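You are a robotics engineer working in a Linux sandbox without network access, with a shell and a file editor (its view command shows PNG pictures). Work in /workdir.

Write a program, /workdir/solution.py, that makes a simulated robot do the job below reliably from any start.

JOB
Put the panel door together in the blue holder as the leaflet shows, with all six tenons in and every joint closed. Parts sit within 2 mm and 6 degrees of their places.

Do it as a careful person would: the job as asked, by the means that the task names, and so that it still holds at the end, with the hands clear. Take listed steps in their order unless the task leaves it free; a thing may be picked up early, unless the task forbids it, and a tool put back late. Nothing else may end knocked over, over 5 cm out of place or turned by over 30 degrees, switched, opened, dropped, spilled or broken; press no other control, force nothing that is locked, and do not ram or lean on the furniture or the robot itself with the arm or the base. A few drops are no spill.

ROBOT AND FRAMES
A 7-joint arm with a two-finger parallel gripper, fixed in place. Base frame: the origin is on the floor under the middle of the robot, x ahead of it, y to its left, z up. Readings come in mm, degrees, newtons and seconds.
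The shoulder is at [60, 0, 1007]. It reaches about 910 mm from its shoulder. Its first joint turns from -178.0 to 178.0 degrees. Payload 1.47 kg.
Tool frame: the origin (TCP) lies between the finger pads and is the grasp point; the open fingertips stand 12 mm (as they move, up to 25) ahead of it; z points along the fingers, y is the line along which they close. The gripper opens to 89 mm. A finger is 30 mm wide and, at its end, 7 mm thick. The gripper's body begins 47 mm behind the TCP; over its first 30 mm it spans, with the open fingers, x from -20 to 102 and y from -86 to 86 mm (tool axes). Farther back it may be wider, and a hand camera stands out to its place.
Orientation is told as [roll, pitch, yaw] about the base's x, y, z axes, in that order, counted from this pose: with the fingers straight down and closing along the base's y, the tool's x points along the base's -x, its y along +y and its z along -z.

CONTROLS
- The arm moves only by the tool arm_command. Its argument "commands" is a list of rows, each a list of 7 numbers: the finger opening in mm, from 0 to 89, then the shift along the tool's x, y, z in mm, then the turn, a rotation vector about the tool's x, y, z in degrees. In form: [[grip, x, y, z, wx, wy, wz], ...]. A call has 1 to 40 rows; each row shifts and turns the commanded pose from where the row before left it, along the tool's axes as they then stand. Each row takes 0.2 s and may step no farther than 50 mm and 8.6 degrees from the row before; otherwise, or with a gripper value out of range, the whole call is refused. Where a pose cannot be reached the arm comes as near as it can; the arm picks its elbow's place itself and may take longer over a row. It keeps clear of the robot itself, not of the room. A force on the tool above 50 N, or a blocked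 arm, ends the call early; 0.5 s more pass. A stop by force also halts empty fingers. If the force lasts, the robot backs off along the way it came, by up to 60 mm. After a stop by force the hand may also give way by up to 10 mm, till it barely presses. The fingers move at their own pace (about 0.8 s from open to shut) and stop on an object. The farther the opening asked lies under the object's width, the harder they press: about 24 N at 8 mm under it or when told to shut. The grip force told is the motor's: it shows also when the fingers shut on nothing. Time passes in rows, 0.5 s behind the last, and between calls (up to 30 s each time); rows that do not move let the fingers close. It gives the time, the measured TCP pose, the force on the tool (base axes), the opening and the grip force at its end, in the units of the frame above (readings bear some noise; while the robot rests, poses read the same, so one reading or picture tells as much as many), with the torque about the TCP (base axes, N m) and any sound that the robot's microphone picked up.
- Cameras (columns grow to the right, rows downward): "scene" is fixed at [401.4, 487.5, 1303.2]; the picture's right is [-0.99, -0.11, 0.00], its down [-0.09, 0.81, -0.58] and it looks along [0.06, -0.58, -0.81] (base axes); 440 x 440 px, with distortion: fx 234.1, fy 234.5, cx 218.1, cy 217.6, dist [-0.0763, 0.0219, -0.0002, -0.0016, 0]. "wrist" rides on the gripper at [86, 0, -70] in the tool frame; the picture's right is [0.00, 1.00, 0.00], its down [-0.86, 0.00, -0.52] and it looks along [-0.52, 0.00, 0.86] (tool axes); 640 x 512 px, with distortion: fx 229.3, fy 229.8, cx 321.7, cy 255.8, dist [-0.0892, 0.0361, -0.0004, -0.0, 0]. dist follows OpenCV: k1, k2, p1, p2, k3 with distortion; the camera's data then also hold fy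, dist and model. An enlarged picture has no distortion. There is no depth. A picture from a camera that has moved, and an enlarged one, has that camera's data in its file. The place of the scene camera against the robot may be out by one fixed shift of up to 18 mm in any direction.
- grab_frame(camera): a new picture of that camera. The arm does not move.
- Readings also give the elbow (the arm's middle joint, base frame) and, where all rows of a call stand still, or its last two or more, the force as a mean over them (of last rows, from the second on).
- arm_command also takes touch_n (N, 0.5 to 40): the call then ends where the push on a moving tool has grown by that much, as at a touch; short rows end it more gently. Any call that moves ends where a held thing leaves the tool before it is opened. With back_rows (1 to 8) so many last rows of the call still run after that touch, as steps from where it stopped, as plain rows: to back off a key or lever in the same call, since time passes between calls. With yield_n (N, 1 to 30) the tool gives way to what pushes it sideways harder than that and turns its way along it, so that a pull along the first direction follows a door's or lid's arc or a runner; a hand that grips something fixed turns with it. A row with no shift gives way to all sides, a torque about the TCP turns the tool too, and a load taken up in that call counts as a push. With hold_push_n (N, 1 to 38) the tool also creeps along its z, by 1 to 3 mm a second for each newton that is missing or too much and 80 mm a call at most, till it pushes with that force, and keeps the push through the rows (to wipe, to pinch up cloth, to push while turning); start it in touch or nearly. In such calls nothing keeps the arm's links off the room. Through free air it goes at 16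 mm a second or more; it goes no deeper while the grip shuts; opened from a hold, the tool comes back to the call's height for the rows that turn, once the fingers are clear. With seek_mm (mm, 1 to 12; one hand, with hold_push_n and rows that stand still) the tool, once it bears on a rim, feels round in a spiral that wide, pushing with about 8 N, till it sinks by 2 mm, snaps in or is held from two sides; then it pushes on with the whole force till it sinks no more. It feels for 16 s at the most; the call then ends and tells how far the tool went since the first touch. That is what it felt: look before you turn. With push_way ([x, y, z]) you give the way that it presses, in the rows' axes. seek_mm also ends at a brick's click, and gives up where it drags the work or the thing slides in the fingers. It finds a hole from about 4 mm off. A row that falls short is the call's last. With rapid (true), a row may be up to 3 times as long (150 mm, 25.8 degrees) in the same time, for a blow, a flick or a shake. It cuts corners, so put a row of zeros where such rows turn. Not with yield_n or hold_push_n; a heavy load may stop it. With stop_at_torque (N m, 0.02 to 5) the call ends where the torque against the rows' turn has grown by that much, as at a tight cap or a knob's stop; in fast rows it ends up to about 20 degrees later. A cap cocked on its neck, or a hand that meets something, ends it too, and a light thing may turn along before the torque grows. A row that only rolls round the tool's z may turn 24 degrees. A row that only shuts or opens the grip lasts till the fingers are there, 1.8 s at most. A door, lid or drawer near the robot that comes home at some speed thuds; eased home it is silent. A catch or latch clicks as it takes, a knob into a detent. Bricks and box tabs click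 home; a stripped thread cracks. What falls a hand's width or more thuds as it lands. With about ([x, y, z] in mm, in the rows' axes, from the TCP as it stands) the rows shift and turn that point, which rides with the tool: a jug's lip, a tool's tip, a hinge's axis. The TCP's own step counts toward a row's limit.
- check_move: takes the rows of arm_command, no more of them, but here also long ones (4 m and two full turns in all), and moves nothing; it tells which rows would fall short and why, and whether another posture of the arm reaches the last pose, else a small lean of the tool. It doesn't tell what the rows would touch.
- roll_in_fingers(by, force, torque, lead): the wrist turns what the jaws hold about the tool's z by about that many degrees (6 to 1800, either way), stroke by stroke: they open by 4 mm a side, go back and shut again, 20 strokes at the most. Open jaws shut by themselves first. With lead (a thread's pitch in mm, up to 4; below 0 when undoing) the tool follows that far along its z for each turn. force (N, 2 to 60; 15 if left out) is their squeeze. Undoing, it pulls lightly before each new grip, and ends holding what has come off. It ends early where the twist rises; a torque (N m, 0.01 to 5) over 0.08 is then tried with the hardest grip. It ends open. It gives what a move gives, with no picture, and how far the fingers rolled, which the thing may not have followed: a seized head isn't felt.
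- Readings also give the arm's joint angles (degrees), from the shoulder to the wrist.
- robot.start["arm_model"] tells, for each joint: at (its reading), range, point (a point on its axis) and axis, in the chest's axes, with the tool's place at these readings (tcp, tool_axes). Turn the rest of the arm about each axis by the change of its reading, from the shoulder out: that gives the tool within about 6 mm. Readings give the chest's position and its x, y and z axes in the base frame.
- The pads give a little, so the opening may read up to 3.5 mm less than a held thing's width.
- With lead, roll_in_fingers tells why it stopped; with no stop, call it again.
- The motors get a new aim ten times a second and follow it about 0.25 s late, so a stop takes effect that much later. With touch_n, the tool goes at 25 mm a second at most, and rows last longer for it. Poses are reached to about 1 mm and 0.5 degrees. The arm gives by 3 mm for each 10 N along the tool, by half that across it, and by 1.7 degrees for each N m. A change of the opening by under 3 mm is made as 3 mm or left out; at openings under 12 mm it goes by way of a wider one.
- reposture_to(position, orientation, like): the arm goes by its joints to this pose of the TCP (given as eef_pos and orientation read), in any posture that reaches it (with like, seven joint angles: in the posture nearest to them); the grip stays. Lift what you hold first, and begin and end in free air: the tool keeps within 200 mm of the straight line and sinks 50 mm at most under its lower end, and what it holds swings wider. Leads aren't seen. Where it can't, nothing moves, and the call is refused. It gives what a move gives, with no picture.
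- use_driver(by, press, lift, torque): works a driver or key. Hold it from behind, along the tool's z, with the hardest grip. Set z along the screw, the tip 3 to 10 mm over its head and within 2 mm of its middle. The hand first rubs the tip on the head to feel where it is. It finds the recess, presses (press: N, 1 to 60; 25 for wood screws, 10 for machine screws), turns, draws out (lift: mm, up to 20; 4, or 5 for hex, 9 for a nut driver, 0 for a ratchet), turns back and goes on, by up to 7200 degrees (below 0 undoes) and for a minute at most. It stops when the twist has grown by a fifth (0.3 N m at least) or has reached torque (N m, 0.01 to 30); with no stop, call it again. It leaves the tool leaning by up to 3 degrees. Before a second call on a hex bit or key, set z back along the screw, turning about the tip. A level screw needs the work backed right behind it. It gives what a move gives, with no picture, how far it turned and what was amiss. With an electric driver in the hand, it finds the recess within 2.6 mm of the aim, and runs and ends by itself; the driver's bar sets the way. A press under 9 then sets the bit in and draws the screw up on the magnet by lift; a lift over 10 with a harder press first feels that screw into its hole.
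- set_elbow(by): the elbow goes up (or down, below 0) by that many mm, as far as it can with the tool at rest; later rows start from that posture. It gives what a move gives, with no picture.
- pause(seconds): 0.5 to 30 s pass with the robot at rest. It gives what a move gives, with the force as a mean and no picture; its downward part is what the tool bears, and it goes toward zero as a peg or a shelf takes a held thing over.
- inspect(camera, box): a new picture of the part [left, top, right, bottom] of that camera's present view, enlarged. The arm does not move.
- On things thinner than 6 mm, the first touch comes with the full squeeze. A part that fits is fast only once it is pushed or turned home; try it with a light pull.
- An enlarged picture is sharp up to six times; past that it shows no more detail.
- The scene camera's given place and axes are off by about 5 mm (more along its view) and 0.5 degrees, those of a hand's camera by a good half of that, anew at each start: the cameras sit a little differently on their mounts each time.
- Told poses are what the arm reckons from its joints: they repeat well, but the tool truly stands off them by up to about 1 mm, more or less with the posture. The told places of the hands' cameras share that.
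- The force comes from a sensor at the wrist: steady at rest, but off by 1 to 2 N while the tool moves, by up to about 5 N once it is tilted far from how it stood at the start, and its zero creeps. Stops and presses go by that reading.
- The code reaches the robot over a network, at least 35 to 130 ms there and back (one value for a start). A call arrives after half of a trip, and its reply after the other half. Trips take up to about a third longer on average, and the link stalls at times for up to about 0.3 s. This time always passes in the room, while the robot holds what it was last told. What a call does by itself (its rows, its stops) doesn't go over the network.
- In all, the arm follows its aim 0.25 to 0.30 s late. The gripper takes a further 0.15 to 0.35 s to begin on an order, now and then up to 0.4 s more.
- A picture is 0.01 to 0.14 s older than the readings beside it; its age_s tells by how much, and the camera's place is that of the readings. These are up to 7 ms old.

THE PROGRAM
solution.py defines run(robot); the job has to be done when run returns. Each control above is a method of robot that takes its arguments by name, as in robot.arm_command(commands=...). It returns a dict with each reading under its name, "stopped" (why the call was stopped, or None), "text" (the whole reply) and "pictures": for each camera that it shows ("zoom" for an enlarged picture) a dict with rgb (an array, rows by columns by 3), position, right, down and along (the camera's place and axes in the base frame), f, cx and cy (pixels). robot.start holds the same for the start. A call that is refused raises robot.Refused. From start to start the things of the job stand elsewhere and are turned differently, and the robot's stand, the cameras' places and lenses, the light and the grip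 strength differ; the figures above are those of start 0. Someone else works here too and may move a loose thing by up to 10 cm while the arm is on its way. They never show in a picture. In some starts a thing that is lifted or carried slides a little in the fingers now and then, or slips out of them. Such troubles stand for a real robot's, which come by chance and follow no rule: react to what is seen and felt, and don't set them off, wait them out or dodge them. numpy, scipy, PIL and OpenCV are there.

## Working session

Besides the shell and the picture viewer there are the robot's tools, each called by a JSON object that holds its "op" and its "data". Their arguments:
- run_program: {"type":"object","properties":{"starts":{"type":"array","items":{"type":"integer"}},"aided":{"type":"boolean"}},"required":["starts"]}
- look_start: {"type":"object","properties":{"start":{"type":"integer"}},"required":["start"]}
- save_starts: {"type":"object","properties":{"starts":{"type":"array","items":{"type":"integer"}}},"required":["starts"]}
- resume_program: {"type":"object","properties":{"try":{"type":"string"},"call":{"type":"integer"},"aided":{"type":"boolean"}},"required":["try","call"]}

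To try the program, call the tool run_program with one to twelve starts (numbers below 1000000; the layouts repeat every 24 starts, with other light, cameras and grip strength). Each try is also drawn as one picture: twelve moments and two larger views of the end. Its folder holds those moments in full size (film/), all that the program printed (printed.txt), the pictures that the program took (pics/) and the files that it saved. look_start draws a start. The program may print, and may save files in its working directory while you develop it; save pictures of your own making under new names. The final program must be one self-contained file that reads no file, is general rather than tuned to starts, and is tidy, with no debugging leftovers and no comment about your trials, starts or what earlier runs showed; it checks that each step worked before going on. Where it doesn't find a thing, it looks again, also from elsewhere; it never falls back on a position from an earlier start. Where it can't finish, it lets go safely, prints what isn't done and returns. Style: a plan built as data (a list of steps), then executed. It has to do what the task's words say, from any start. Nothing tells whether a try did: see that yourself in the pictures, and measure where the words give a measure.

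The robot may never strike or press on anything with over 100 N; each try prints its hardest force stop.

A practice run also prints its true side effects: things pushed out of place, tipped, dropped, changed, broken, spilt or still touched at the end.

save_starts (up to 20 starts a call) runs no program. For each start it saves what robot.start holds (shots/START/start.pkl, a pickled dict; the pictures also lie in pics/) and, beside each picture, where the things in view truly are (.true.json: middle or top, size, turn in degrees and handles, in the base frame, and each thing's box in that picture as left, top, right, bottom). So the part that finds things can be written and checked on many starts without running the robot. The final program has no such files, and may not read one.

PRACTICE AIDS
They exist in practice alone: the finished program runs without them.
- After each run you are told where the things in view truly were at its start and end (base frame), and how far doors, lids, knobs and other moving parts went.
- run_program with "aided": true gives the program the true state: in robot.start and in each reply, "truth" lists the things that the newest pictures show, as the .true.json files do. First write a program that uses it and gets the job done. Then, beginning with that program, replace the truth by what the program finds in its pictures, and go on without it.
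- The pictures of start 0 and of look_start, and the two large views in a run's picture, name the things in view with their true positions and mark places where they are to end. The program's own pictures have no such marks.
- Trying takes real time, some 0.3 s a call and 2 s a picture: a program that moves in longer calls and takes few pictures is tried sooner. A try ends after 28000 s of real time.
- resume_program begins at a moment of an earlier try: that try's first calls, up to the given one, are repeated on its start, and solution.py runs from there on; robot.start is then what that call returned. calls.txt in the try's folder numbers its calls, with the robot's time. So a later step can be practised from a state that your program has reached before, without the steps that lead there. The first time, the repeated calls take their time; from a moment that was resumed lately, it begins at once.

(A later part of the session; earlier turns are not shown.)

```bash
cd /workdir/dev; cat p3_shapes.py; cat debug.py; ls /workdir/runs/032_start163; cat /workdir/runs/032_start163/log.txt | head -80
```

```text
# ---------------------------------------------------------------- the kit

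def ring(*corners):
    return list(zip(corners, corners[1:] + corners[:1]))


def oblong(x0, x1, y0, y1):
    return [(x0, y0), (x1, y0), (x1, y1), (x0, y1)]


def rim(outline, z):
    return ring(*[(x, y, z) for x, y in outline])


def prism(outline, z0, z1):
    """The edges of an upright prism."""
    return rim(outline, z0) + rim(outline, z1) + [((x, y, z0), (x, y, z1)) for x, y in outline]


def blocks(spans):
    return [edge for span in spans for edge in prism(oblong(*span[:4]), *span[4:])]


def centred(*halves):
    return [(-x, x, -y, y, -z, z) for x, y, z in halves]


class Shape:
    """A thing's edges and solid, its colour, and the half turns that leave it the same."""

    def __init__(self, name, edges, solid, colour=None, half_turns=()):
        self.name, self.colour = name, colour
        self.edges = np.array(edges, float)
        self.solid = solid if isinstance(solid, Boxes) else Boxes.spanning(*solid)
        self.half = np.abs(self.edges).max((0, 1))
        self.hull = Boxes(np.eye(4), self.half)
        self.symmetries = [np.eye(4)] + [spin(axis * 180) for axis in half_turns]

    def only(self, edges, solid=None):
        return Shape(self.name, edges, solid or self.solid, self.colour)

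    @cached_property
    def plain(self):
        """The shape without its grooves and mortises."""
        return self if self.colour == "pale" else self.only(blocks(centred(self.half)), self.hull)

    @cached_property
    def restings(self):
        """The different ways in which it can rest on one of its faces."""
        ways = []
        for way in RESTING + [spin(X * 180) @ way for way in RESTING]:
            if not any(np.allclose((way @ turn)[2], other[2]) for turn in self.symmetries for other in ways):
                ways.append(way)
        return ways


RESTING = [np.eye(4), spin(Y * 90), spin(X * 90)]
JOINT_SPACING = 150.0
BOARD_TOP, TABLE_TOP = -10.0, -19.0
STILE_SLOTS = [edge for x0, x1, y in [(-160.2, -139.8, 4.2), (-137.7, -12.3, 3.5), (-10.2, 10.2, 4.2),
                                      (12.3, 137.7, 3.5), (139.8, 160.2, 4.2)]
               for edge in rim(oblong(x0, x1, -y, y), 20)]
RAIL_GROOVE = [edge for y in (-3.5, 3.5)
               for edge in ring((12.3, y, -62.5), (20, y, -62.5), (20, y, 62.5), (12.3, y, 62.5))[:3]]


def rail_shape(name, both_grooved):
    grooved = [(20, -10), (20, -3.5), (12.3, -3.5), (12.3, 3.5), (20, 3.5), (20, 10)]
    other = grooved if both_grooved else [(20, -10), (20, 10)]
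    mortise = oblong(-10.2, 10.2, -4.2, 4.2)
    edges = prism(grooved + [(-x, -y) for x, y in other], -62.5, 62.5) + rim(mortise, 62.5) + rim(mortise, -62.5)
    spans = [(-20, 20, 3.5, 10, -62.5, 62.5), (-20, 20, -10, -3.5, -62.5, 62.5),
             (-12.3 if both_grooved else -20, 12.3, -10, 10, -62.5, 62.5)]
    return Shape(name, edges, spans, "brown", [X, Y, Z] if both_grooved else [X])


def tenon_shape():
    def octagon(x, y, cut):
        half = [(x, cut - y), (x, y - cut), (x - cut, y), (cut - x, y)]
        return half + [(-a, -b) for a, b in half]

    tip = octagon(8.8, 2.8, 1.3)
    edges = prism(octagon(10, 4, 2), -16, 16) + rim(tip, 18) + rim(tip, -18)
    spans = centred((10, 2, 16), (9, 3, 16), (8, 4, 16), (8.8, 1.5, 18), (7.5, 2.8, 18))
    return Shape("tenon", edges, spans, "pale", [X, Y, Z])


def panel_shape():
    tip = oblong(-59.8, 59.8, -1.8, 1.8)
    edges = prism(oblong(-61, 61, -3, 3), -67, 67) + rim(tip, 69) + rim(tip, -69)
    return Shape("panel", edges, centred((61, 3, 67), (59.8, 1.8, 69)), "pale", [X, Y, Z])


def holder_shape():
    spans = [(-185, 185, -40, 40, BOARD_TOP, 0)]
    for end in (1, -1):
        spans += [(end * 170.7, end * 180.5, -18, 18, 0, 14)]
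        spans += [(end * 90, end * 150, side * 10.7, side * 18.5, 0, 17.5) for side in (1, -1)]
    return Shape("holder", blocks(spans), spans, "blue")


def leaflet_shape():
    """Its origin lies on the table, under the middle of the sheet's lower edge."""
    print_marks = [edge for span in [(8.5, 192, 25, 64.5), (16, 184.3, 40, 49.5), (-210, 210, 0, 300)]
                   for edge in rim(oblong(*span), 0)]
    solid = Boxes.spanning((-210, 210, 0, 300, -4, 0)).at(LEAFLET_FACE) + Boxes.spanning((-210, 210, 1, 193, 0, 4))
    return Shape("leaflet", carry(LEAFLET_FACE, print_marks), solid)


# The parts board and its racks are told in the holder's frame.
BOARD_SPAN = (-390, 390, -225, 105, TABLE_TOP, BOARD_TOP)
RACK_SPANS = [(-332, -268, -86, 86, BOARD_TOP, 10), (-357, -213, -201, -114, BOARD_TOP, 2),
              (250, 270, -150, 4, BOARD_TOP, 12), (330, 350, -150, 4, BOARD_TOP, 12)]
LEVELS = sorted({TABLE_TOP, BOARD_TOP, 0.0, *(span[5] for span in RACK_SPANS)})
TENON_SOCKETS = [shift(x, y, 8) for y in (-130, -185) for x in (-235, -285, -335)]
PANEL_SLOTS = [shift(300, y, 59) for y in (-23, -123)]
LEAFLET_FACE = shift(0, 0, 5.7) @ spin(X * 60)
LEAFLET_MARK = carry(LEAFLET_FACE, (100, 45, 0))

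STILE = Shape("stile", blocks(centred((170, 10, 20))) + STILE_SLOTS, centred((170, 10, 20)), "brown", [Z])
END_RAIL = rail_shape("end rail", False)
MIDDLE_RAIL = rail_shape("middle rail", True)
TENON = tenon_shape()
PANEL = panel_shape()
HOLDER = holder_shape()
LEAFLET = leaflet_shape()
RACKS = Shape("racks", blocks(RACK_SPANS), RACK_SPANS, "pale")
BOARD = Shape("parts board", blocks([BOARD_SPAN]), [BOARD_SPAN])
FINGERS = Shape("open fingers", [
    edge for side in (1, -1) for edge in np.array([
        ((15.65, 51.87, -6), (15.65, 51.87, 6)), ((15.49, 47.3, 10.35), (15.49, 50.7, 10.35)),
        ((-8, 44.4, 10.49), (10, 44.4, 10.49)), ((-14.13, 44.4, -21), (-14.13, 44.4, 5))]) * (1, side, 1)], [])


def assembly(things):
    """One shape out of several, each given with its pose."""
    solid = sum((shape.solid.at(pose) for shape, pose in things), Boxes())
    edges = np.concatenate([carry(pose, shape.edges) for shape, pose in things])
    return Shape("assembly", edges, solid)


FIXTURES = assembly([(shape, np.eye(4)) for shape in (HOLDER, RACKS, BOARD)])




# ======== development harness (not part of the final program)
import pickle, time, sys, traceback
np.set_printoptions(precision=2, suppress=True, linewidth=200)
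_LOG = []; _FITS = []; _N = [0, 0.0]; _TRUTH = {}; _PIC = {}
def _log(*a):
    line = '%03d %5.0f ' % tuple(_N) + ' '.join(str(x) for x in a)
    with open('log.txt', 'a') as f: f.write(line + '\n')
_SEEN = []; _JOB = []
def _watch(out):
    held = _JOB and _JOB[0].held
    for t in out['truth']:
        c = np.array(t['centre'], float)
        if not any(w in t['name'] for w in ('rail', 'stile', 'tenon', 'panel', 'leaflet', 'holder', 'board')): continue
        if held and held.shape.name in t['name'] and np.linalg.norm(c - (_JOB[0].arm.tool @ _JOB[0].grip)[:3, 3]) < 4: continue
        if not any(n == t['name'] and np.linalg.norm(c - p) < 2.5 for n, p in _SEEN):
            _SEEN.append((t['name'], c))
            if _N[0] > 20: _log('TRUTH', t['name'], c, {k: v for k, v in t.items() if 'turn' in k or 'tilt' in k or 'yaw' in k})
_ji = Joiner.__init__
def _jinit(s, r): _ji(s, r); _JOB.append(s)
Joiner.__init__ = _jinit
class _Robot:
    def __init__(s, r):
        s._r = r; s.start = r.start; s.Refused = r.Refused
        if r.start.get('truth'): _watch(r.start)
    def __getattr__(s, name):
        def call(**k):
            _N[0] += 1
            try: out = getattr(s._r, name)(**k)
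            except s.Refused as e:
                _log('REFUSED', name, e); raise
            _N[1] = out.get('clock', _N[1])
            for p in (out.get('pictures') or {}).values(): p['call'] = _N[0]
            if out.get('truth'): _watch(out)
            if name in ('set_elbow',): _log(name, k, out['joint angles'])
            if out.get('stopped'): _log('  stop:', out['stopped'][:150].replace('the force on the tool changed by as much as was asked; the commanded pose now lies on the row\'s line, as far along as the tool got', 'touch'), np.array(out['force']), 'gap', out['finger_gap'])
            for w in ('thud', 'click', 'sound', 'crack'):
                if w in out['text'] and name != 'inspect': _log('  SOUND', [l for l in out['text'].split('\n') if w in l][:1]); break
            return out
        return call
_vi = View.__init__
def _vinit(s, picture, tool, opening, camera):
    _vi(s, picture, tool, opening, camera); s.meta = {k: v for k, v in picture.items() if k != 'rgb'}; s.opening = opening
View.__init__ = _vinit
_fe = fit_edges
def fit_edges(shape, pose, views, spread, screens=Boxes(), axes=None):
    f = _fe(shape, pose, views, spread, screens, axes); who = sys._getframe(1).f_code.co_name
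    if who == '<listcomp>': who = sys._getframe(2).f_code.co_name
    if who == 'fits': who = 'measure_grip'
    a = pose if axes is None else axes
    d = difference(a, f.pose @ inverse(pose) @ a)
    if who == '<genexpr>': who = sys._getframe(2).f_code.co_name
    if who not in ('find_holder', 'find_leaflet', 'search', 'calibrate'):
        _log('  fit', who, shape.name, [v.meta.get('call') for v in views][-3:], d, 'sup %.2f/%.2f n %d' % (f.support, f.weakest, f.points))
    _FITS.append(dict(who=who, name=shape.name, edges=shape.edges, solid=(shape.solid.poses, shape.solid.halves), pose=pose, spread=spread, axes=axes,
                      screens=(screens.poses, screens.halves), views=[(v.meta, v.tool, v.opening) for v in views], mount=views[0].camera.mount,
                      tint=views[0].camera.board_tint, result=f.pose, support=f.support, n=_N[0]))
    return f
def _wrap(cls, name, after):
    g = getattr(cls, name)
    def h(s, *a, **k):
        r = g(s, *a, **k); after(s, r, *a, **k); return r
    setattr(cls, name, h)
def _before(cls, name, fn):
    g = getattr(cls, name)
    def h(s, *a, **k):
        fn(s, *a, **k); return g(s, *a, **k)
    setattr(cls, name, h)
def _pp(p): return '%s@%s yaw%.0f tilt%.1f' % (p.shape.name, p.pose[:3, 3].round(1), heading(p.pose[:3, 0]), angle_between(p.pose[:3, 2], Z))
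_before(Joiner, 'fit_part', lambda s, p, t, seat: _log('FIT', _pp(p), '->', seat.pose[:3, 3], 'w%d lean %.0f/%.0f cost %.1f' % (t.grasp.width, lean_of(p.pose @ t.grasp.tool), lean_of(t.tool), t.cost), t.grasp.contact))
_before(Joiner, 'park', lambda s, p, t: _log('PARK', _pp(p), '->', t.goal[:3, 3], 'w%d lean %.0f/%.0f cost %.1f' % (t.grasp.width, lean_of(p.pose @ t.grasp.tool), lean_of(t.tool), t.cost)))
_before(Workplace, 'rise', lambda s, *a: _log('RISE', s.arm.joints.round(), s.arm.aim[:3, 3].round(), len(s.load.poses)))
_before(Joiner, 'push', lambda s, p, t, w: _log('PUSH', _pp(p), w, 'lean %.0f' % lean_of(t)))
_before(Joiner, 'scoop_up', lambda s, p, c, g: _log('SCOOP', _pp(p), 'contact', c.grasp.contact, 'open %.1f lean %.0f' % (c.opening, lean_of(p.pose @ c.path[0])), '->', g[:3, 3]))
_before(Joiner, 'take', lambda s, p, *a: _log('  closed gap', s.arm.gap, 'F', s.arm.force))
_W = [0, 0]
def _w0(s, goal, seat): _W[:] = [s.arm.force, s.arm.torque, goal]
_before(Joiner, 'enters', _w0)
_wrap(Joiner, 'enters', lambda s, r, goal, seat: _log('  enters', r))
_wrap(Joiner, 'lower', lambda s, r, h, force: _log('  lower: above %.2f' % s.above(_W[2]), 'off', (s.arm.tool @ s.grip - _W[2])[:2, 3], 'dF', (s.arm.force - _W[0]).round(1), 'dT', (s.arm.torque - _W[1]) @ s.arm.tool[:3, :3]))
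_wrap(Joiner, 'wiggle', lambda s, r, rad: _log('  wiggle', rad, 'above %.2f' % s.above(_W[2]), 'dF', (s.arm.force - _W[0]).round(1), 'dT', (s.arm.torque - _W[1]) @ s.arm.tool[:3, :3]))
_before(Joiner, 'press_home', lambda s, p: _log('PRESS', _pp(p)))
_wrap(Joiner, 'release', lambda s, r, goal, sp: _log('  released', (r - goal)[:3, 3]))
_wrap(Joiner, 'pick', lambda s, r, p, g: _log('  picked gap', s.arm.gap, 'F', s.arm.force, 'q', s.arm.joints.round()))
_wrap(Arm, 'settle_at', lambda s, r, p, m: _log('  settled', (s.tool - p)[:3, 3], difference(p, s.tool)[3:], r, s.force))
_wrap(Workplace, 'take_stock', lambda s, r, v: _log('STOCK', s.holder[:3, 3], s.leaflet is not None, [_pp(p) for p in s.parts if p.seat is None and (p.shape is not TENON or p.pose[2, 2] < 0.99)], len(s.parts)))
_ev = edge_votes
def edge_votes(*a):
    r = _ev(*a); _log('  votes', r); return r
_fi = Evidence.fill
def _fill(s, shape, pose):
    r = _fi(s, shape, pose)
    if r is not None and r < 0.3 and sys._getframe(1).f_code.co_name == 'is_gone': _log('  fill', shape.name, pose[:3, 3].round(), round(r, 2))
    return r
Evidence.fill = _fill
_si = Setback.__init__
def _sinit(s, *a): _log('SETBACK', *a); _si(s, *a)
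Setback.__init__ = _sinit
_run = run
def run(robot):
    t0 = time.time()
    try: _run(_Robot(robot))
    except Exception:
        _log(traceback.format_exc()); print(traceback.format_exc()[-600:])
    pickle.dump(_FITS, open('fits.pkl', 'wb')); _log('END real %.0f cpu %.0f' % (time.time() - t0, time.process_time()))
_STATES = []
def _dump(s, seats):
    W = s.place; seats_all = [q for st in PLAN for q in st.seats]
    _STATES.append(dict(n=_N[0], holder=W.holder, leaflet=W.leaflet, aim=s.arm.aim, mount=s.camera.mount, tint=s.camera.board_tint,
        parts=[(p.shape.name, p.pose, seats_all.index(p.seat) if p.seat else None) for p in W.parts]))
    pickle.dump(_STATES, open('states.pkl', 'wb'))
_before(Joiner, 'advance', _dump)
calls.txt
film
film.png
fits.pkl
log.txt
pics
printed.txt
solution.py
states.pkl
000     0 RISE [-106.  -43.   62.  118.   37.   86.  126.] [ 437. -155. 1033.] 0
020    32   fit look_for tenon [18, 20] [ 1.22  0.64 -1.12  0.82 -0.31 -0.16] sup 0.78/0.80 n 335
020    32   fit look_for tenon [18, 20] [ 0.49  0.79 -1.64  1.1   1.12  0.05] sup 0.81/0.86 n 319
020    32   fit look_for tenon [18, 20] [ 0.52  0.75 -1.68  0.8   0.08 -0.26] sup 0.78/0.76 n 318
020    32   fit look_for tenon [18, 20] [ 1.44  0.14 -1.06  0.41 -1.23 -0.12] sup 0.80/0.84 n 331
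020    32   fit look_for tenon [18, 20] [ 0.91  0.31 -1.16  0.79 -0.46  0.04] sup 0.75/0.87 n 308
020    32   fit look_for tenon [18, 20] [ 0.63  0.16 -1.52  0.22 -0.53 -0.4 ] sup 0.84/0.87 n 304
024    41   fit look_for panel [22, 24] [ 0.55 -0.63  0.49  1.85  0.06 -0.08] sup 0.84/0.72 n 700
024    41   fit look_for panel [22, 24] [ 0.73  2.71  4.78 -1.6   0.42 -0.01] sup 0.57/0.54 n 706
024    41   fit look_for panel [22, 24] [-4.14  1.73  1.05  0.45 -0.35 -0.09] sup 0.17/0.05 n 704
024    41   fit look_for panel [22, 24] [ 0.48 -0.7   1.79  2.12 -0.07 -0.06] sup 0.88/0.90 n 693
024    41   fit look_for panel [22, 24] [ 0.49  3.26  1.6  -1.85 -0.06 -0.06] sup 0.88/0.90 n 693
024    41   fit look_for panel [22, 24] [ 0.93  0.52 -3.03 -0.15  0.1  -0.16] sup 0.23/0.04 n 630
024    41   fit refit stile [11, 13, 15] [0.01 0.19 0.37 0.52 0.01 0.03] sup 0.91/0.97 n 1071
024    41   fit refit stile [11, 13, 15] [ 0.01 -0.48  0.04  0.    0.   -0.02] sup 0.88/0.98 n 1065
024    41   fit refit stile [11, 13, 15] [ 0.   -0.26  0.32 -0.53 -0.03  0.01] sup 0.93/0.96 n 900
024    41   fit refit stile [11, 13, 15] [-0.03  0.11  0.03 -0.   -0.    0.01] sup 0.90/0.94 n 994
024    41   fit refit end rail [11, 13, 15] [ 0.   -0.06  0.05  0.1   0.04  0.04] sup 0.90/0.90 n 648
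024    41   fit refit end rail [11, 13, 15] [ 0.1  -0.07  0.1  -0.   -0.    0.08] sup 0.91/0.90 n 651
024    41   fit refit end rail [11, 13, 15] [-0.02 -0.01  0.02 -0.01  0.05  0.27] sup 0.88/0.91 n 455
024    41   fit refit end rail [11, 13, 15] [-0.08  0.12  0.07 -0.   -0.    0.05] sup 0.89/0.91 n 454
024    41   fit refit end rail [11, 13, 15] [-0.14 -0.23 -0.15 -0.03 -0.04  2.85] sup 0.82/0.92 n 435
024    41   fit refit end rail [11, 13, 15] [-0.08 -0.15  0.02 -0.01 -0.    1.68] sup 0.84/0.97 n 435
024    41   fit find_again stile [11, 13, 15] [0.   0.08 0.1  0.51 0.   0.  ] sup 0.88/0.98 n 1068
024    41   fit find_again stile [11, 13, 15] [-0.   -0.03  0.05 -0.17 -0.01 -0.  ] sup 0.90/0.94 n 993
024    41   fit find_again end rail [11, 13, 15] [-0.02  0.02  0.16 -0.02 -0.04 -0.01] sup 0.90/0.90 n 651
024    41   fit find_again end rail [11, 13, 15] [ 0.01 -0.02  0.1  -0.03 -0.04 -0.01] sup 0.89/0.91 n 456
024    41   fit find_again end rail [11, 13, 15] [ 0.01 -0.02  0.06 -0.12 -0.08  0.11] sup 0.83/0.97 n 435
026    74   fit slot_votes stile [26] [-0.    0.   -0.83 -1.68  0.   -0.01] sup 1.00/1.00 n 302
026    74   votes (107, np.int64(85))
026    74   votes (0, 0)
028    77   fit slot_votes stile [28] [-0.    0.21 -0.45 -1.98  0.04  0.01] sup 1.00/1.00 n 299
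028    77   votes (105, np.int64(94))
028    77   votes (0, 0)
030    80   fit slot_votes stile [30] [-0.    1.41 -1.99  0.11  0.02  0.01] sup 1.00/1.00 n 455
030    80   votes (106, np.int64(3))
030    80   votes (0, 0)
032    82   fit slot_votes end rail [32] [-0.85 -0.93  0.12  0.19  0.22 -0.17] sup 0.96/0.75 n 302
032    82   votes (82, np.int64(5))
032    82   votes (31, np.int64(29))
034    86   fit slot_votes end rail [34] [-0.34  0.13  2.02  0.13  0.09 -0.34] sup 0.90/0.86 n 374
034    86   votes (83, np.int64(7))
034    86   votes (28, np.int64(27))
036    88   fit slot_votes end rail [36] [-0.    0.86 -3.04 -0.08 -0.15  0.12] sup 0.96/0.93 n 352
036    88   votes (81, np.int64(6))
036    88   votes (29, np.int64(27))
038    91   fit slot_votes end rail [38] [ 2.22  1.13 -2.    0.25 -0.41  0.47] sup 0.90/0.85 n 361
038    91   votes (29, np.int64(0))
038    91   votes (82, np.int64(82))
040    94   fit slot_votes end rail [40] [-0.42 -0.62 -1.61  0.1   0.01 -2.47] sup 0.91/0.90 n 438
040    94   votes (25, np.int64(24))
040    94   votes (84, np.int64(83))
042    96   fit slot_votes end rail [42] [-1.99 -1.32 -2.47  0.2  -0.04 -2.3 ] sup 0.92/0.87 n 446
042    96   votes (90, np.int64(90))
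042    96   votes (25, np.int64(25))
042    96 STOCK [604.81  79.76 758.45] True ['panel@[ 581.6 -220.8  817.9] yaw-90 tilt1.8', 'panel@[ 481.5 -220.9  819.1] yaw-90 tilt2.2', 'stile@[509.6  79.8 768.5] yaw90 tilt0.0', 'stile@[434.8  79.9 768.5] yaw90 tilt180.0', 'end rail@[681.9 223.  811. ] yaw-43 tilt180.0', 'end rail@[652.1 434.9 811. ] yaw106 tilt0.0', 'middle rail@[735.6 441.3 802. ] yaw109 tilt0.0'] 13
042    96 FIT stile@[509.6  79.8 768.5] yaw90 tilt0.0 -> [ 0.  0. 20.] w20 lean 0/0 cost 0.3 [0. 0. 6.]
044   102   fit measure_mouth assembly [44] [ 1.23  0.59  0.13  0.01  0.11 -0.01] sup 0.79/0.79 n 346
046   106   fit measure_mouth assembly [46] [ 1.16 -0.02  0.08  0.01 -0.01 -0.2 ] sup 0.86/0.98 n 315
053   117   fit refit stile [48, 50, 53] [-0.7  -0.46  0.44  0.1  -0.01 -0.02] sup 0.94/0.94 n 1237
053   117   fit refit stile [48, 50, 53] [-0.2  -0.04  0.13  0.    0.    0.  ] sup 0.94/0.94 n 1240
053   117   fit examine stile [48] [ 0.14 -0.02  0.04  0.13  0.04 -0.04] sup 0.97/1.00 n 363
053   117   fit examine stile [50] [ 0.04  0.03  0.28  0.01  0.05 -0.  ] sup 0.97/1.00 n 435
053   117   fit examine stile [53] [0.18 0.   0.2  0.13 0.03 0.02] sup 0.89/0.88 n 438
056   123   closed gap 20.0 F [0.  0.1 0.1]
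057   125   picked gap 20.0 F [ 0.1 -0.1 -2.2] q [ -7.  11.  17. 130.  -5.  39. -76.]
059   127   fit measure_grip stile [59] [-0.33  0.01  0.11  0.01  0.03  0.07] sup 0.90/0.98 n 406
059   127   fit measure_grip stile [59] [-0.28  0.01 12.08  0.02  0.04  0.07] sup 0.90/0.98 n 405
059   127   fit measure_grip stile [59] [-0.49  0.01  0.22  0.02  0.1   0.07] sup 0.89/0.97 n 406
060   130   settled [-0.09 -0.3   0.53] [-0.01  0.03 -0.11] True [ 0.3 -0.1 -2.4]
061   132   lower: above 14.04 off [ 0.51 -0.19] dF [ 0.2 -0.4  0.8] dT [0.03 0.06 0.  ]
062   133   lower: above 9.64 off [ 0.61 -0.09] dF [-0.3  0.3  0.5] dT [-0.04 -0.04  0.  ]
062   133   enters True
063   135   stop: stopped in row 7: touch [-0.2  0.2 -0.6] gap 20.0
063   135   lower: above 0.24 off [0.61 0.01] dF [-0.5  0.3  1.8] dT [ 0.09 -0.22  0.11]
067   140   settled [ 0.71  0.1  -0.  ] [-0.01  0.03 -0.11] True [ 0.5  0.  -0.7]
070   143   fit release stile [70] [ 0.24 -0.23  0.56  0.05  0.15  0.02] sup 1.00/1.00 n 386
070   143   released [0.23 0.24 0.56]
070   143 FIT tenon@[419.7 313.1 765.4] yaw-90 tilt0.0 -> [-150.     0.    39.5] w20 lean 0/0 cost 4.5 [ 0.  -0.5  9.5]
072   155   fit measure_mouth assembly [72] [ 1.48 -0.18  0.29  0.03  0.13 -0.15] sup 0.88/1.00 n 416
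```

```bash
cd /workdir/runs; ls 032_start163/film 032_start163/pics | head -40; cat 032_start163/printed.txt; tail -5 032_start163/calls.txt; cat /workdir/dev/off.py; grep -n -E "FIT|measure_mouth|settled|released|lower:|measure_grip" 032_start163/log.txt | sed -n 1,140p | cut -c1-170
```

```text
032_start163/film:
00_0s.png
01_23s.png
02_80s.png
03_108s.png
04_138s.png
05_187s.png
06_238s.png
07_298s.png
08_373s.png
09_487s.png
10_620s.png
11_732s.png

032_start163/pics:
000_scene.json
000_scene.png
000_wrist.json
000_wrist.png
004_wrist.json
004_wrist.png
006_wrist.json
006_wrist.png
009_wrist.json
009_wrist.png
011_wrist.json
011_wrist.png
014_wrist.json
014_wrist.png
016_wrist.json
016_wrist.png
019_wrist.json
019_wrist.png
020_zoom.json
020_zoom.png
023_zoom.json
023_zoom.png
025_zoom.json
025_zoom.png
028_zoom.json
The door is put together.
382 720.8 s arm_command
383 720.9 s grab_frame
384 723.4 s arm_command
385 723.5 s grab_frame
386 731.8 s arm_command
"""offline helpers"""
import pickle,sys,time,glob,os
for f in sorted(glob.glob('/workdir/dev/p[0-9]_*.py')):
    exec(compile(open(f).read(),f,'exec'))
np.set_printoptions(precision=2,suppress=True,linewidth=170)
class Cam:
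    def __init__(s): s.mount=np.eye(4)
def load(s,cam=None):
    o=pickle.load(open(f'/workdir/runs/010_start{s}/survey.pkl','rb')); cam=cam or Cam()
    tr={(t['name'],tuple(t['centre'])):t for x in o for t in (x[3] or [])}
    return [View(x[0],x[1],88.8,cam) for x in o],cam,list(tr.values())
def draw(view,items,scale=1,gamma=0.7,screens=Boxes()):
    im=(255*(view.rgb[:,:,::-1]/255.)**gamma).astype(np.uint8)
    im=cv2.resize(im,None,fx=scale,fy=scale,interpolation=cv2.INTER_CUBIC)
    for shape,pose in items:
        _,px,_=edge_points(shape,pose,view,screens,600)
        for u in (px+0.5)*scale-0.5: cv2.circle(im,tuple(np.rint(u*16).astype(int).tolist()),12,(0,255,0),-1,cv2.LINE_AA,4)
    return im
def rectify(view,pose,x0,x1,y0,y1,res):
    xs=np.arange(x0,x1,1/res); ys=np.arange(y1,y0,-1/res)
    P=np.stack([*np.meshgrid(xs,ys),np.zeros((len(ys),len(xs)))],-1)
    im=sample(view.rgb,view.project(carry(pose,P)))
    return (255*(im[:,:,::-1]/255.)**0.7).astype(np.uint8)
def ruler(im,x0,y1,res,step=10):
    im=im.copy(); h,w=im.shape[:2]
    for x in np.arange(np.ceil(x0/step)*step,x0+w/res,step):
        u=int(round((x-x0)*res)); cv2.line(im,(u,0),(u,h),(0,0,255) if x%(5*step) else (0,255,255),1) if x%(5*step)==0 else cv2.line(im,(u,0),(u,8),(0,0,255),1)
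        if x%(5*step)==0: cv2.putText(im,'%d'%x,(u+2,20),0,0.45,(0,255,255))
    for y in np.arange(np.floor(y1/step)*step,y1-h/res,-step):
        v=int(round((y1-y)*res)); cv2.line(im,(0,v),(w if y%(5*step)==0 else 8,v),(0,255,255),1)
        if y%(5*step)==0: cv2.putText(im,'%d'%y,(10,v-2),0,0.45,(0,255,255))
    return im
def edge_offsets(shape,cases,reach=4,minlen=0,thresh=0.0):
    """cases: (pose, views, screens). Prints per-edge least-squares offsets in the shape's frame."""
    acc={}
    for pose,views,screens in cases:
        for v in views:
            loc,px,n,own=edge_points(shape,pose,v,screens,1500)
            if len(loc)<4: continue
            J=np.stack([((v.project(carry(pose,loc+0.01*a))-px)*n).sum(1)/0.01 for a in np.eye(3)],1)
            pl,cl=edge_candidates(v,px,n,reach,1)
            for j,p,c,o in zip(J,pl[:,0],cl[:,0],own):
                if c>0.3: acc.setdefault(o,[]).append((*j,p))
    for o in sorted(acc):
        A=np.array(acc[o]); w=np.ones(len(A))
        if len(A)<12 or np.linalg.norm(shape.edges[o,1]-shape.edges[o,0])<minlen: continue
        for it in range(8):
            x=np.linalg.solve((A[:,:3].T*w)@A[:,:3]+1.0*np.eye(3),(A[:,:3].T*w)@A[:,3]); r=A[:,3]-A[:,:3]@x; w=1/(1+(r/0.6)**2)
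        if np.abs(x).max()>=thresh: print(shape.edges[o,0],shape.edges[o,1],'off',x,'n',len(A),'mad %.2f'%np.median(np.abs(r)))
def merged(*shapes):
    m=Shape('m',np.concatenate([s.edges for s in shapes]),[(0,1,0,1,0,1)]); m.solid=sum((s.solid for s in shapes[1:]),shapes[0].solid); return m
import json
def run_fits(run):
    F=pickle.load(open(f'/workdir/runs/{run}/fits.pkl','rb'))
    for f in F: f['run']=run
    return F
@cache
def pic_files(run):
    calls=[0]+[int(l.split()[0]) for l in open(f'/workdir/runs/{run}/calls.txt') if 'inspect' in l or 'grab_frame' in l]
    fs=sorted((f for f in glob.glob(f'/workdir/runs/{run}/pics/*.png') if 'scene' not in f),key=lambda f:int(os.path.basename(f).split('_')[0]))
    assert len(fs)==len(calls),(len(fs),len(calls))
    return dict(zip(calls,fs))
def run_view(run,meta,tool,opening,cam):
    pic=dict(meta); pic['rgb']=cv2.imread(pic_files(run)[meta.get('call',0)])[:,:,::-1].copy()
    return View(pic,tool,opening,cam)
def unpack_fit(f):
    cam=Cam(); cam.mount=f['mount']; cam.board_tint=f['tint']
    views=[run_view(f['run'],*v,cam) for v in f['views']]
    shape=Shape(f['name'],f['edges'],Boxes(*f['solid']),{s.name:s.colour for s in KIT}.get(f['name']))
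    return shape,views,Boxes(*f['screens'])
def tile(ims,cols):
    h=max(i.shape[0] for i in ims); w=max(i.shape[1] for i in ims)
    ims=[np.pad(i,((0,h-i.shape[0]),(0,w-i.shape[1]),(0,0))) for i in ims]
    while len(ims)%cols: ims.append(ims[0]*0)
    return np.vstack([np.hstack(ims[i:i+cols]) for i in range(0,len(ims),cols)])
def show_fits(F,calls,out,cols=2,scale=1,which=-1):
    ims=[]
    for c in calls:
        f=[f for f in F if f['n']==c][0]; shape,views,screens=unpack_fit(f)
        im=draw(views[which],[(shape,f['result'])],scale,screens=screens); cv2.putText(im,'%d %s'%(c,f['who']),(5,15),0,0.5,(0,255,255)); ims.append(im)
    cv2.imwrite(out,tile(ims,cols))
57:042    96 FIT stile@[509.6  79.8 768.5] yaw90 tilt0.0 -> [ 0.  0. 20.] w20 lean 0/0 cost 0.3 [0. 0. 6.]
58:044   102   fit measure_mouth assembly [44] [ 1.23  0.59  0.13  0.01  0.11 -0.01] sup 0.79/0.79 n 346
59:046   106   fit measure_mouth assembly [46] [ 1.16 -0.02  0.08  0.01 -0.01 -0.2 ] sup 0.86/0.98 n 315
67:059   127   fit measure_grip stile [59] [-0.33  0.01  0.11  0.01  0.03  0.07] sup 0.90/0.98 n 406
68:059   127   fit measure_grip stile [59] [-0.28  0.01 12.08  0.02  0.04  0.07] sup 0.90/0.98 n 405
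69:059   127   fit measure_grip stile [59] [-0.49  0.01  0.22  0.02  0.1   0.07] sup 0.89/0.97 n 406
70:060   130   settled [-0.09 -0.3   0.53] [-0.01  0.03 -0.11] True [ 0.3 -0.1 -2.4]
71:061   132   lower: above 14.04 off [ 0.51 -0.19] dF [ 0.2 -0.4  0.8] dT [0.03 0.06 0.  ]
72:062   133   lower: above 9.64 off [ 0.61 -0.09] dF [-0.3  0.3  0.5] dT [-0.04 -0.04  0.  ]
75:063   135   lower: above 0.24 off [0.61 0.01] dF [-0.5  0.3  1.8] dT [ 0.09 -0.22  0.11]
76:067   140   settled [ 0.71  0.1  -0.  ] [-0.01  0.03 -0.11] True [ 0.5  0.  -0.7]
78:070   143   released [0.23 0.24 0.56]
79:070   143 FIT tenon@[419.7 313.1 765.4] yaw-90 tilt0.0 -> [-150.     0.    39.5] w20 lean 0/0 cost 4.5 [ 0.  -0.5  9.5]
80:072   155   fit measure_mouth assembly [72] [ 1.48 -0.18  0.29  0.03  0.13 -0.15] sup 0.88/1.00 n 416
87:083   171   fit measure_grip tenon [83] [-0.15  0.68  0.53 -0.15  0.17 -0.03] sup 0.87/0.94 n 328
88:083   171   fit measure_grip tenon [83] [ 0.24  0.63 -3.56 -0.1  -0.08  0.05] sup 0.40/0.13 n 343
89:083   171   fit measure_grip tenon [83] [ 0.19  0.69  0.2  -0.15  0.5  -0.02] sup 0.88/0.93 n 329
90:084   174   settled [ 0.13 -0.35 -0.24] [-0.07  0.14  0.25] True [ 0.   0.  -0.2]
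91:085   176   lower: above 14.66 off [-0.02 -0.28] dF [ 0.8 -0.1 -0.3] dT [ 0.06 -0.11 -0.  ]
92:086   177   lower: above 11.16 off [ 0.08 -0.08] dF [ 0.1  0.1 -0.3] dT [-0.02 -0.01  0.  ]
94:087   179   lower: above 4.96 off [-0.02 -0.08] dF [ 0.4 -0.6 -0.3] dT [ 0.09 -0.06 -0.  ]
96:090   182   released [0.4  0.   1.07]
97:090   182 FIT tenon@[419.5 413.9 764.9] yaw-90 tilt0.0 -> [150.    0.   39.5] w8 lean 0/0 cost 0.5 [ 0.  0. 12.]
98:092   187   fit measure_mouth assembly [92] [ 0.38 -0.45  0.31  0.05  0.18  0.03] sup 0.87/1.00 n 420
105:103   212   fit measure_grip tenon [103] [-0.05  0.93  0.66  0.31  0.14 -0.19] sup 0.88/0.78 n 304
106:103   212   fit measure_grip tenon [103] [-0.19  1.    1.06  0.21 -0.04 -0.01] sup 0.50/0.34 n 296
107:103   212   fit measure_grip tenon [103] [ 0.24  0.93  0.39  0.32  0.48 -0.19] sup 0.88/0.78 n 304
108:107   219   settled [-0.2   0.37 -0.08] [0.04 0.02 0.  ] True [ 0.3 -0.5 -0.3]
109:108   220   lower: above 15.52 off [0.02 0.06] dF [0.5 0.2 0.4] dT [-0.09  0.04  0.  ]
110:109   222   lower: above 10.82 off [0.47 0.06] dF [0.1 0.6 0.4] dT [-0.03  0.09 -0.01]
112:110   223   lower: above 5.22 off [ 0.37 -0.04] dF [ 0.3  0.6 -0.1] dT [-0.05  0.09 -0.  ]
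114:113   226   released [ 0.73 -0.21  1.26]
115:113   226 FIT tenon@[419.8 363.6 765.3] yaw-90 tilt0.0 -> [ 0.   0.  39.5] w8 lean 0/0 cost 0.5 [ 0.  0. 12.]
116:115   233   fit measure_mouth assembly [115] [ 1.79  0.94  0.35 -0.01 -0.25 -0.13] sup 0.94/1.00 n 470
123:126   252   fit measure_grip tenon [126] [-0.12  0.04  0.61 -0.75  0.11  0.31] sup 0.88/0.90 n 356
124:126   252   fit measure_grip tenon [126] [-0.12 -0.33 -4.6   0.13 -0.03 -0.02] sup 0.59/0.58 n 324
125:126   252   fit measure_grip tenon [126] [ 0.05  0.03  0.46 -0.73  0.34  0.31] sup 0.90/0.89 n 354
126:130   259   settled [ 0.56  0.21 -0.46] [-0.16 -0.15  0.03] True [ 0.5  0.  -0.1]
127:131   261   lower: above 16.85 off [0.59 0.14] dF [-1.9 -0.4  2.7] dT [ 0.09  0.06 -0.01]
129:133   266   lower: above 11.25 off [0.39 0.08] dF [-0.4  0.3  0.2] dT [0.02 0.01 0.  ]
131:134   268   lower: above 4.35 off [-0.1  -0.12] dF [-0.9  0.1 -0.2] dT [-0.04 -0.01  0.  ]
133:137   270   released [-0.14  0.26  1.1 ]
134:137   270 FIT middle rail@[735.6 441.3 802. ] yaw109 tilt0.0 -> [  0.    0.  102.5] w40 lean 30/30 cost 2.5 [ 0.    0.65 38.22]
135:139   277   fit measure_mouth assembly [139] [ 1.81  0.18  0.09  0.01 -0.07 -0.1 ] sup 0.88/0.82 n 388
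142:150   298   fit measure_grip middle rail [150] [-0.41  0.76  0.5  -0.29 -0.13  0.25] sup 0.91/0.86 n 272
143:150   298   fit measure_grip middle rail [150] [-0.4   0.86 12.41 -0.29 -0.13  0.26] sup 0.92/0.86 n 272
144:150   298   fit measure_grip middle rail [150] [-0.43  0.76  0.56 -0.3  -0.16  0.25] sup 0.91/0.86 n 272
145:151   301   settled [ 0.24 -0.26  0.6 ] [0.   0.05 0.02] True [ 0.8 -0.3 -1. ]
146:152   303   lower: above 13.90 off [ 0.47 -0.55] dF [-0.4  0.3  0.3] dT [-0.04  0.02 -0.  ]
147:153   304   lower: above 10.70 off [ 0.57 -0.35] dF [-0.5  0.   0.3] dT [ 0.01  0.04 -0.01]
149:154   307   lower: above 0.44 off [ 1.94 -0.18] dF [-2.4 -0.5 11.1] dT [-0.08 -0.05 -0.02]
150:158   312   settled [0.14 0.54 0.45] [0.   0.15 0.02] True [ 1.4 -0.2 -0.7]
152:161   315   released [-0.04  0.53  0.9 ]
153:161   315 FIT end rail@[652.1 434.9 811. ] yaw106 tilt0.0 -> [-150.     0.   102.5] w20 lean 30/30 cost 1.5 [-2.28  0.   48.2 ]
154:163   319   fit measure_mouth assembly [163] [ 3.79  0.93  0.56  0.24 -0.08 -0.04] sup 0.90/0.85 n 306
162:174   343   fit measure_grip end rail [174] [-1.12  0.07  0.45 -0.37  0.18 -0.07] sup 0.92/0.96 n 222
163:174   343   fit measure_grip end rail [174] [-1.05  0.22 12.44 -0.37  0.19 -0.1 ] sup 0.93/0.96 n 222
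164:174   343   fit measure_grip end rail [174] [-1.24  0.07  0.46 -0.37  0.15 -0.07] sup 0.92/0.96 n 222
165:175   346   settled [ 0.13 -0.32  0.02] [ 0.23  0.24 -0.13] True [ 0.6  0.  -0.6]
166:176   348   lower: above 13.80 off [0.08 0.32] dF [-0.1 -0.2  0.2] dT [-0.01  0.06 -0.  ]
167:177   349   lower: above 10.02 off [0.2  0.52] dF [0.  0.9 0.1] dT [ 0.01  0.02 -0.  ]
170:178   352   lower: above 0.42 off [1.01 1.12] dF [-0.4 -0.3  1.5] dT [ 0.07  0.12 -0.04]
171:182   356   settled [0.33 0.28 0.  ] [-0.17  0.24  0.05] True [0.9 0.6 0. ]
173:185   359   released [ 0.18  0.21 -0.03]
174:185   359 FIT end rail@[681.9 223.  811. ] yaw-43 tilt180.0 -> [150.    0.  102.5] w20 lean 0/0 cost 0.3 [  0.   0. -48.]
175:187   363   fit measure_mouth assembly [187] [ 2.06  0.35  0.06 -0.07  0.11 -0.02] sup 0.92/0.89 n 316
183:198   387   fit measure_grip end rail [198] [-0.6  -0.4   0.84 -0.47 -0.01 -0.06] sup 0.80/0.99 n 440
184:198   387   fit measure_grip end rail [198] [ 0.26 -0.08 10.2  -0.63 -0.04 -0.01] sup 0.72/0.33 n 439
185:198   387   fit measure_grip end rail [198] [-1.05 -0.42  1.12 -0.46 -0.19 -0.03] sup 0.81/0.99 n 440
186:199   391   settled [ 0.16 -0.02  0.28] [ 0.09 -0.21  0.01] True [ 0.6 -0.1 -0.3]
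187:200   392   lower: above 13.98 off [-0.03  0.08] dF [-0.5  0.1 -0.4] dT [-0.08 -0.02  0.  ]
188:201   394   lower: above 9.98 off [-0.14 -0.62] dF [ 0.   0.7 -0.3] dT [-0.01 -0.    0.01]
191:202   396   lower: above 0.68 off [ 0.67 -0.32] dF [-0.7  0.4 -0.2] dT [-0.05  0.02  0.  ]
192:206   400   settled [0.06 0.38 0.1 ] [-0.01 -0.21  0.01] True [ 0.2 -0.3 -0.4]
194:209   403   released [-0.15  0.1   0.39]
195:209   403 FIT panel@[ 481.5 -220.9  819.1] yaw-90 tilt2.2 -> [ 75.    0.  101.5] w6 lean 2/0 cost 0.3 [ 0.  0. 54.]
196:211   406   fit measure_mouth assembly [211] [ 2.3   0.08  0.11 -0.06  0.3  -0.13] sup 0.81/0.76 n 431
197:213   409   fit measure_mouth assembly [213] [ 1.72  0.44  0.17 -0.14 -0.01 -0.04] sup 0.82/0.84 n 344
204:227   434   fit measure_grip panel [225, 226, 227] [-0.31 -0.42  1.36 -0.16 -0.03  0.03] sup 0.97/0.77 n 1236
205:227   434   fit measure_grip panel [225, 226, 227] [-0.7  -0.28  9.91 -0.2  -0.39  0.06] sup 0.89/0.13 n 1186
206:228   438   settled [-0.17 -0.12  0.1 ] [-0.04  0.07  0.2 ] True [ 0.4 -0.5 -1.2]
207:229   440   lower: above 129.51 off [0.18 0.05] dF [-0.1  0.1  0.5] dT [-0.02 -0.02 -0.  ]
208:230   441   lower: above 126.71 off [-0.02  0.15] dF [-0.2 -0.1  0.4] dT [-0.02  0.02  0.  ]
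209:231   442   lower: above 123.61 off [0.18 0.45] dF [-0.2  0.5  0.6] dT [-0.02 -0.07 -0.  ]
210:232   444   lower: above 119.21 off [0.28 0.15] dF [0.4 0.3 0.6] dT [ 0.07 -0.04 -0.  ]
213:234   454   lower: above 1.61 off [1.26 0.44] dF [-1.2  0.   1.9] dT [ 0.12 -0.   -0.01]
214:238   459   settled [ 0.73  0.68 -0.  ] [ 0.16 -0.13  0.1 ] True [-0.3 -0.3 -0.8]
216:241   462   released [0.01 1.45 3.16]
218:244   468 FIT panel@[ 581.6 -220.8  817.9] yaw-90 tilt1.8 -> [-75.    0.  101.5] w6 lean 2/0 cost 0.3 [ 0.  0. 54.]
219:246   470   fit measure_mouth assembly [246] [ 1.98  0.63  0.11 -0.02 -0.13  0.41] sup 0.76/0.75 n 368
220:248   472   fit measure_mouth assembly [248] [ 2.03  0.93  0.17 -0.09  0.02  0.1 ] sup 0.93/0.90 n 280
227:262   498   fit measure_grip panel [260, 261, 262] [ 0.47 -0.49  0.91 -0.09  0.   -0.03] sup 0.97/0.80 n 1232
228:262   498   fit measure_grip panel [260, 261, 262] [-0.05 -0.42  9.81 -0.13 -0.4  -0.01] sup 0.92/0.13 n 1208
229:266   506   settled [0.32 0.1  0.1 ] [ 0.19  0.2  -0.12] True [ 0.2 -0.4 -1.1]
230:267   507   lower: above 129.51 off [0.21 0.32] dF [0.6 0.  0.5] dT [ 0.09  0.   -0.01]
231:268   508   lower: above 127.01 off [0.01 0.32] dF [0.3 0.2 0. ] dT [ 0.04 -0.03 -0.01]
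232:269   510   lower: above 123.31 off [0.11 0.52] dF [0.3 0.2 0. ] dT [ 0.04 -0.03  0.  ]
233:270   511   lower: above 118.91 off [-0.19  0.22] dF [ 0.  -0.1  0.2] dT [-0.01  0.02 -0.  ]
236:272   521   lower: above 1.21 off [0.81 0.71] dF [-0.3 -0.5  1.3] dT [0.2  0.04 0.01]
237:276   526   settled [0.62 0.   0.1 ] [ 0.09 -0.1  -0.02] True [ 0.3 -0.3 -0.4]
239:279   529   released [-0.02  1.38  3.52]
241:282   536 FIT tenon@[475.1 414.1 764.8] yaw-90 tilt0.0 -> [150.    0.  164.5] w8 lean 0/0 cost 1.6 [ 0.31  0.   12.88]
242:284   544   fit measure_mouth assembly [284] [ 0.52 -0.1   0.02  0.08 -0.08 -0.22] sup 0.81/0.99 n 300
249:295   570   fit measure_grip tenon [295] [-0.36  0.73  0.31  0.43  0.19 -0.27] sup 0.87/0.76 n 312
250:295   570   fit measure_grip tenon [295] [ 0.39  0.85  2.93  0.1  -0.2  -0.04] sup 0.60/0.43 n 313
251:295   570   fit measure_grip tenon [295] [-0.13  0.73  0.11  0.45  0.59 -0.27] sup 0.87/0.75 n 314
252:296   573   settled [-0.27  0.29  0.34] [-0.01  0.31  0.13] True [ 0.  -0.4 -0.3]
253:297   575   lower: above 14.72 off [-0.37 -0.07] dF [0.5 0.  0. ] dT [-0.06 -0.01 -0.  ]
254:298   576   lower: above 11.12 off [-0.07 -0.17] dF [ 0.3  0.1 -0.2] dT [-0.04  0.01  0.01]
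256:299   578   lower: above 5.42 off [-0.17 -0.07] dF [ 0.4 -0.1 -0.1] dT [-0.06 -0.03 -0.  ]
258:302   580   released [ 0.35 -0.35  0.7 ]
259:302   580 FIT tenon@[475.2 364.1 764.8] yaw-90 tilt1.6 -> [  0.    0.  164.5] w8 lean 2/0 cost 1.6 [ 0.31  0.   12.88]
260:304   588   fit measure_mouth assembly [304] [ 2.24  1.2   0.09 -0.06 -0.1  -0.28] sup 0.76/0.75 n 331
267:315   607   fit measure_grip tenon [315] [-0.02 -0.08  0.2  -0.98  0.09  0.16] sup 0.85/0.89 n 355
268:315   607   fit measure_grip tenon [315] [ 0.2   0.07  4.28 -1.04 -0.02  0.32] sup 0.64/0.43 n 356
269:315   607   fit measure_grip tenon [315] [ 0.22 -0.06 -0.   -1.01  0.39  0.19] sup 0.84/0.89 n 357
270:316   610   settled [ 0.23 -0.2   0.19] [ 0.13 -0.31 -0.08] True [ 0.1 -0.8 -0.2]
271:317   612   lower: above 14.91 off [ 0.42 -0.36] dF [ 0.4  0.  -0.4] dT [ 0.05 -0.   -0.  ]
272:318   613   lower: above 10.91 off [ 0.22 -0.36] dF [ 0.4  0.5 -0.2] dT [ 0.05 -0.07 -0.  ]
274:319   615   lower: above 5.71 off [ 0.02 -1.06] dF [-0.1  0.6 -0.6] dT [-0.02 -0.05  0.01]
276:322   618   released [-0.11  0.6   1.21]
277:322   618 FIT tenon@[475.2 313.4 765.3] yaw-90 tilt0.0 -> [-150.     0.   164.5] w8 lean 0/0 cost 1.1 [ 0.  0. 12.]
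278:324   620   fit measure_mouth assembly [324] [ 2.33  1.23  0.39 -0.1  -0.02 -0.12] sup 0.93/0.99 n 293
285:335   638   fit measure_grip tenon [335] [-0.29 -0.4   0.86  0.22  0.11  0.02] sup 0.85/0.93 n 354
286:335   638   fit measure_grip tenon [335] [ 0.14 -0.3   3.72 -0.05 -0.    0.06] sup 0.61/0.43 n 354
287:335   638   fit measure_grip tenon [335] [-0.26 -0.39  0.84  0.18  0.27  0.04] sup 0.85/0.93 n 350
288:336   641   settled [0.24 0.08 0.39] [-0.12  0.13 -0.16] True [ 0.4 -0.7 -0.1]
289:337   643   lower: above 15.18 off [ 0.05 -0.56] dF [-0.3 -0.1 -0.4] dT [-0.03  0.04  0.01]
290:338   644   lower: above 10.98 off [ 0.1  -0.26] dF [-0.1  0.2 -0.4] dT [-0.    0.    0.01]
292:339   646   lower: above 5.48 off [ 0.3  -0.06] dF [-0.4  0.1 -0.1] dT [-0.05 -0.01  0.  ]
294:342   648   released [-0.36  0.54  0.68]
295:342   648 FIT stile@[434.8  79.9 768.5] yaw90 tilt180.0 -> [  0.   0. 185.] w20 lean 0/0 cost 1.0 [ 0.  0. -6.]
296:344   650   fit measure_mouth assembly [344] [ 2.15  1.03  0.23  0.22  0.02 -0.22] sup 0.90/0.95 n 244
297:346   654   fit measure_mouth assembly [346] [ 2.33  0.97  0.19 -0.16  0.01 -0.34] sup 0.84/0.86 n 306
305:359   677   fit measure_grip stile [359] [-0.   -0.08  0.47  0.01  0.04 -0.01] sup 0.98/0.98 n 122
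306:359   677   fit measure_grip stile [359] [-0.   -0.02 12.45  0.    0.05 -0.01] sup 0.98/0.99 n 122
307:359   677   fit measure_grip stile [359] [-0.   -0.09  0.43  0.01  0.12 -0.01] sup 0.97/0.98 n 122
308:360   680   settled [-0.6   0.21  0.07] [-0.31 -0.1  -0.03] True [ 0.4 -0.6 -1.9]
309:361   682   lower: above 14.37 off [-0.12  0.48] dF [-0.1  0.2 -0.3] dT [-0.02 -0.04  0.01]
310:362   683   lower: above 9.37 off [-0.72 -0.12] dF [ 0.   0.  -0.2] dT [-0.01  0.02  0.01]
```

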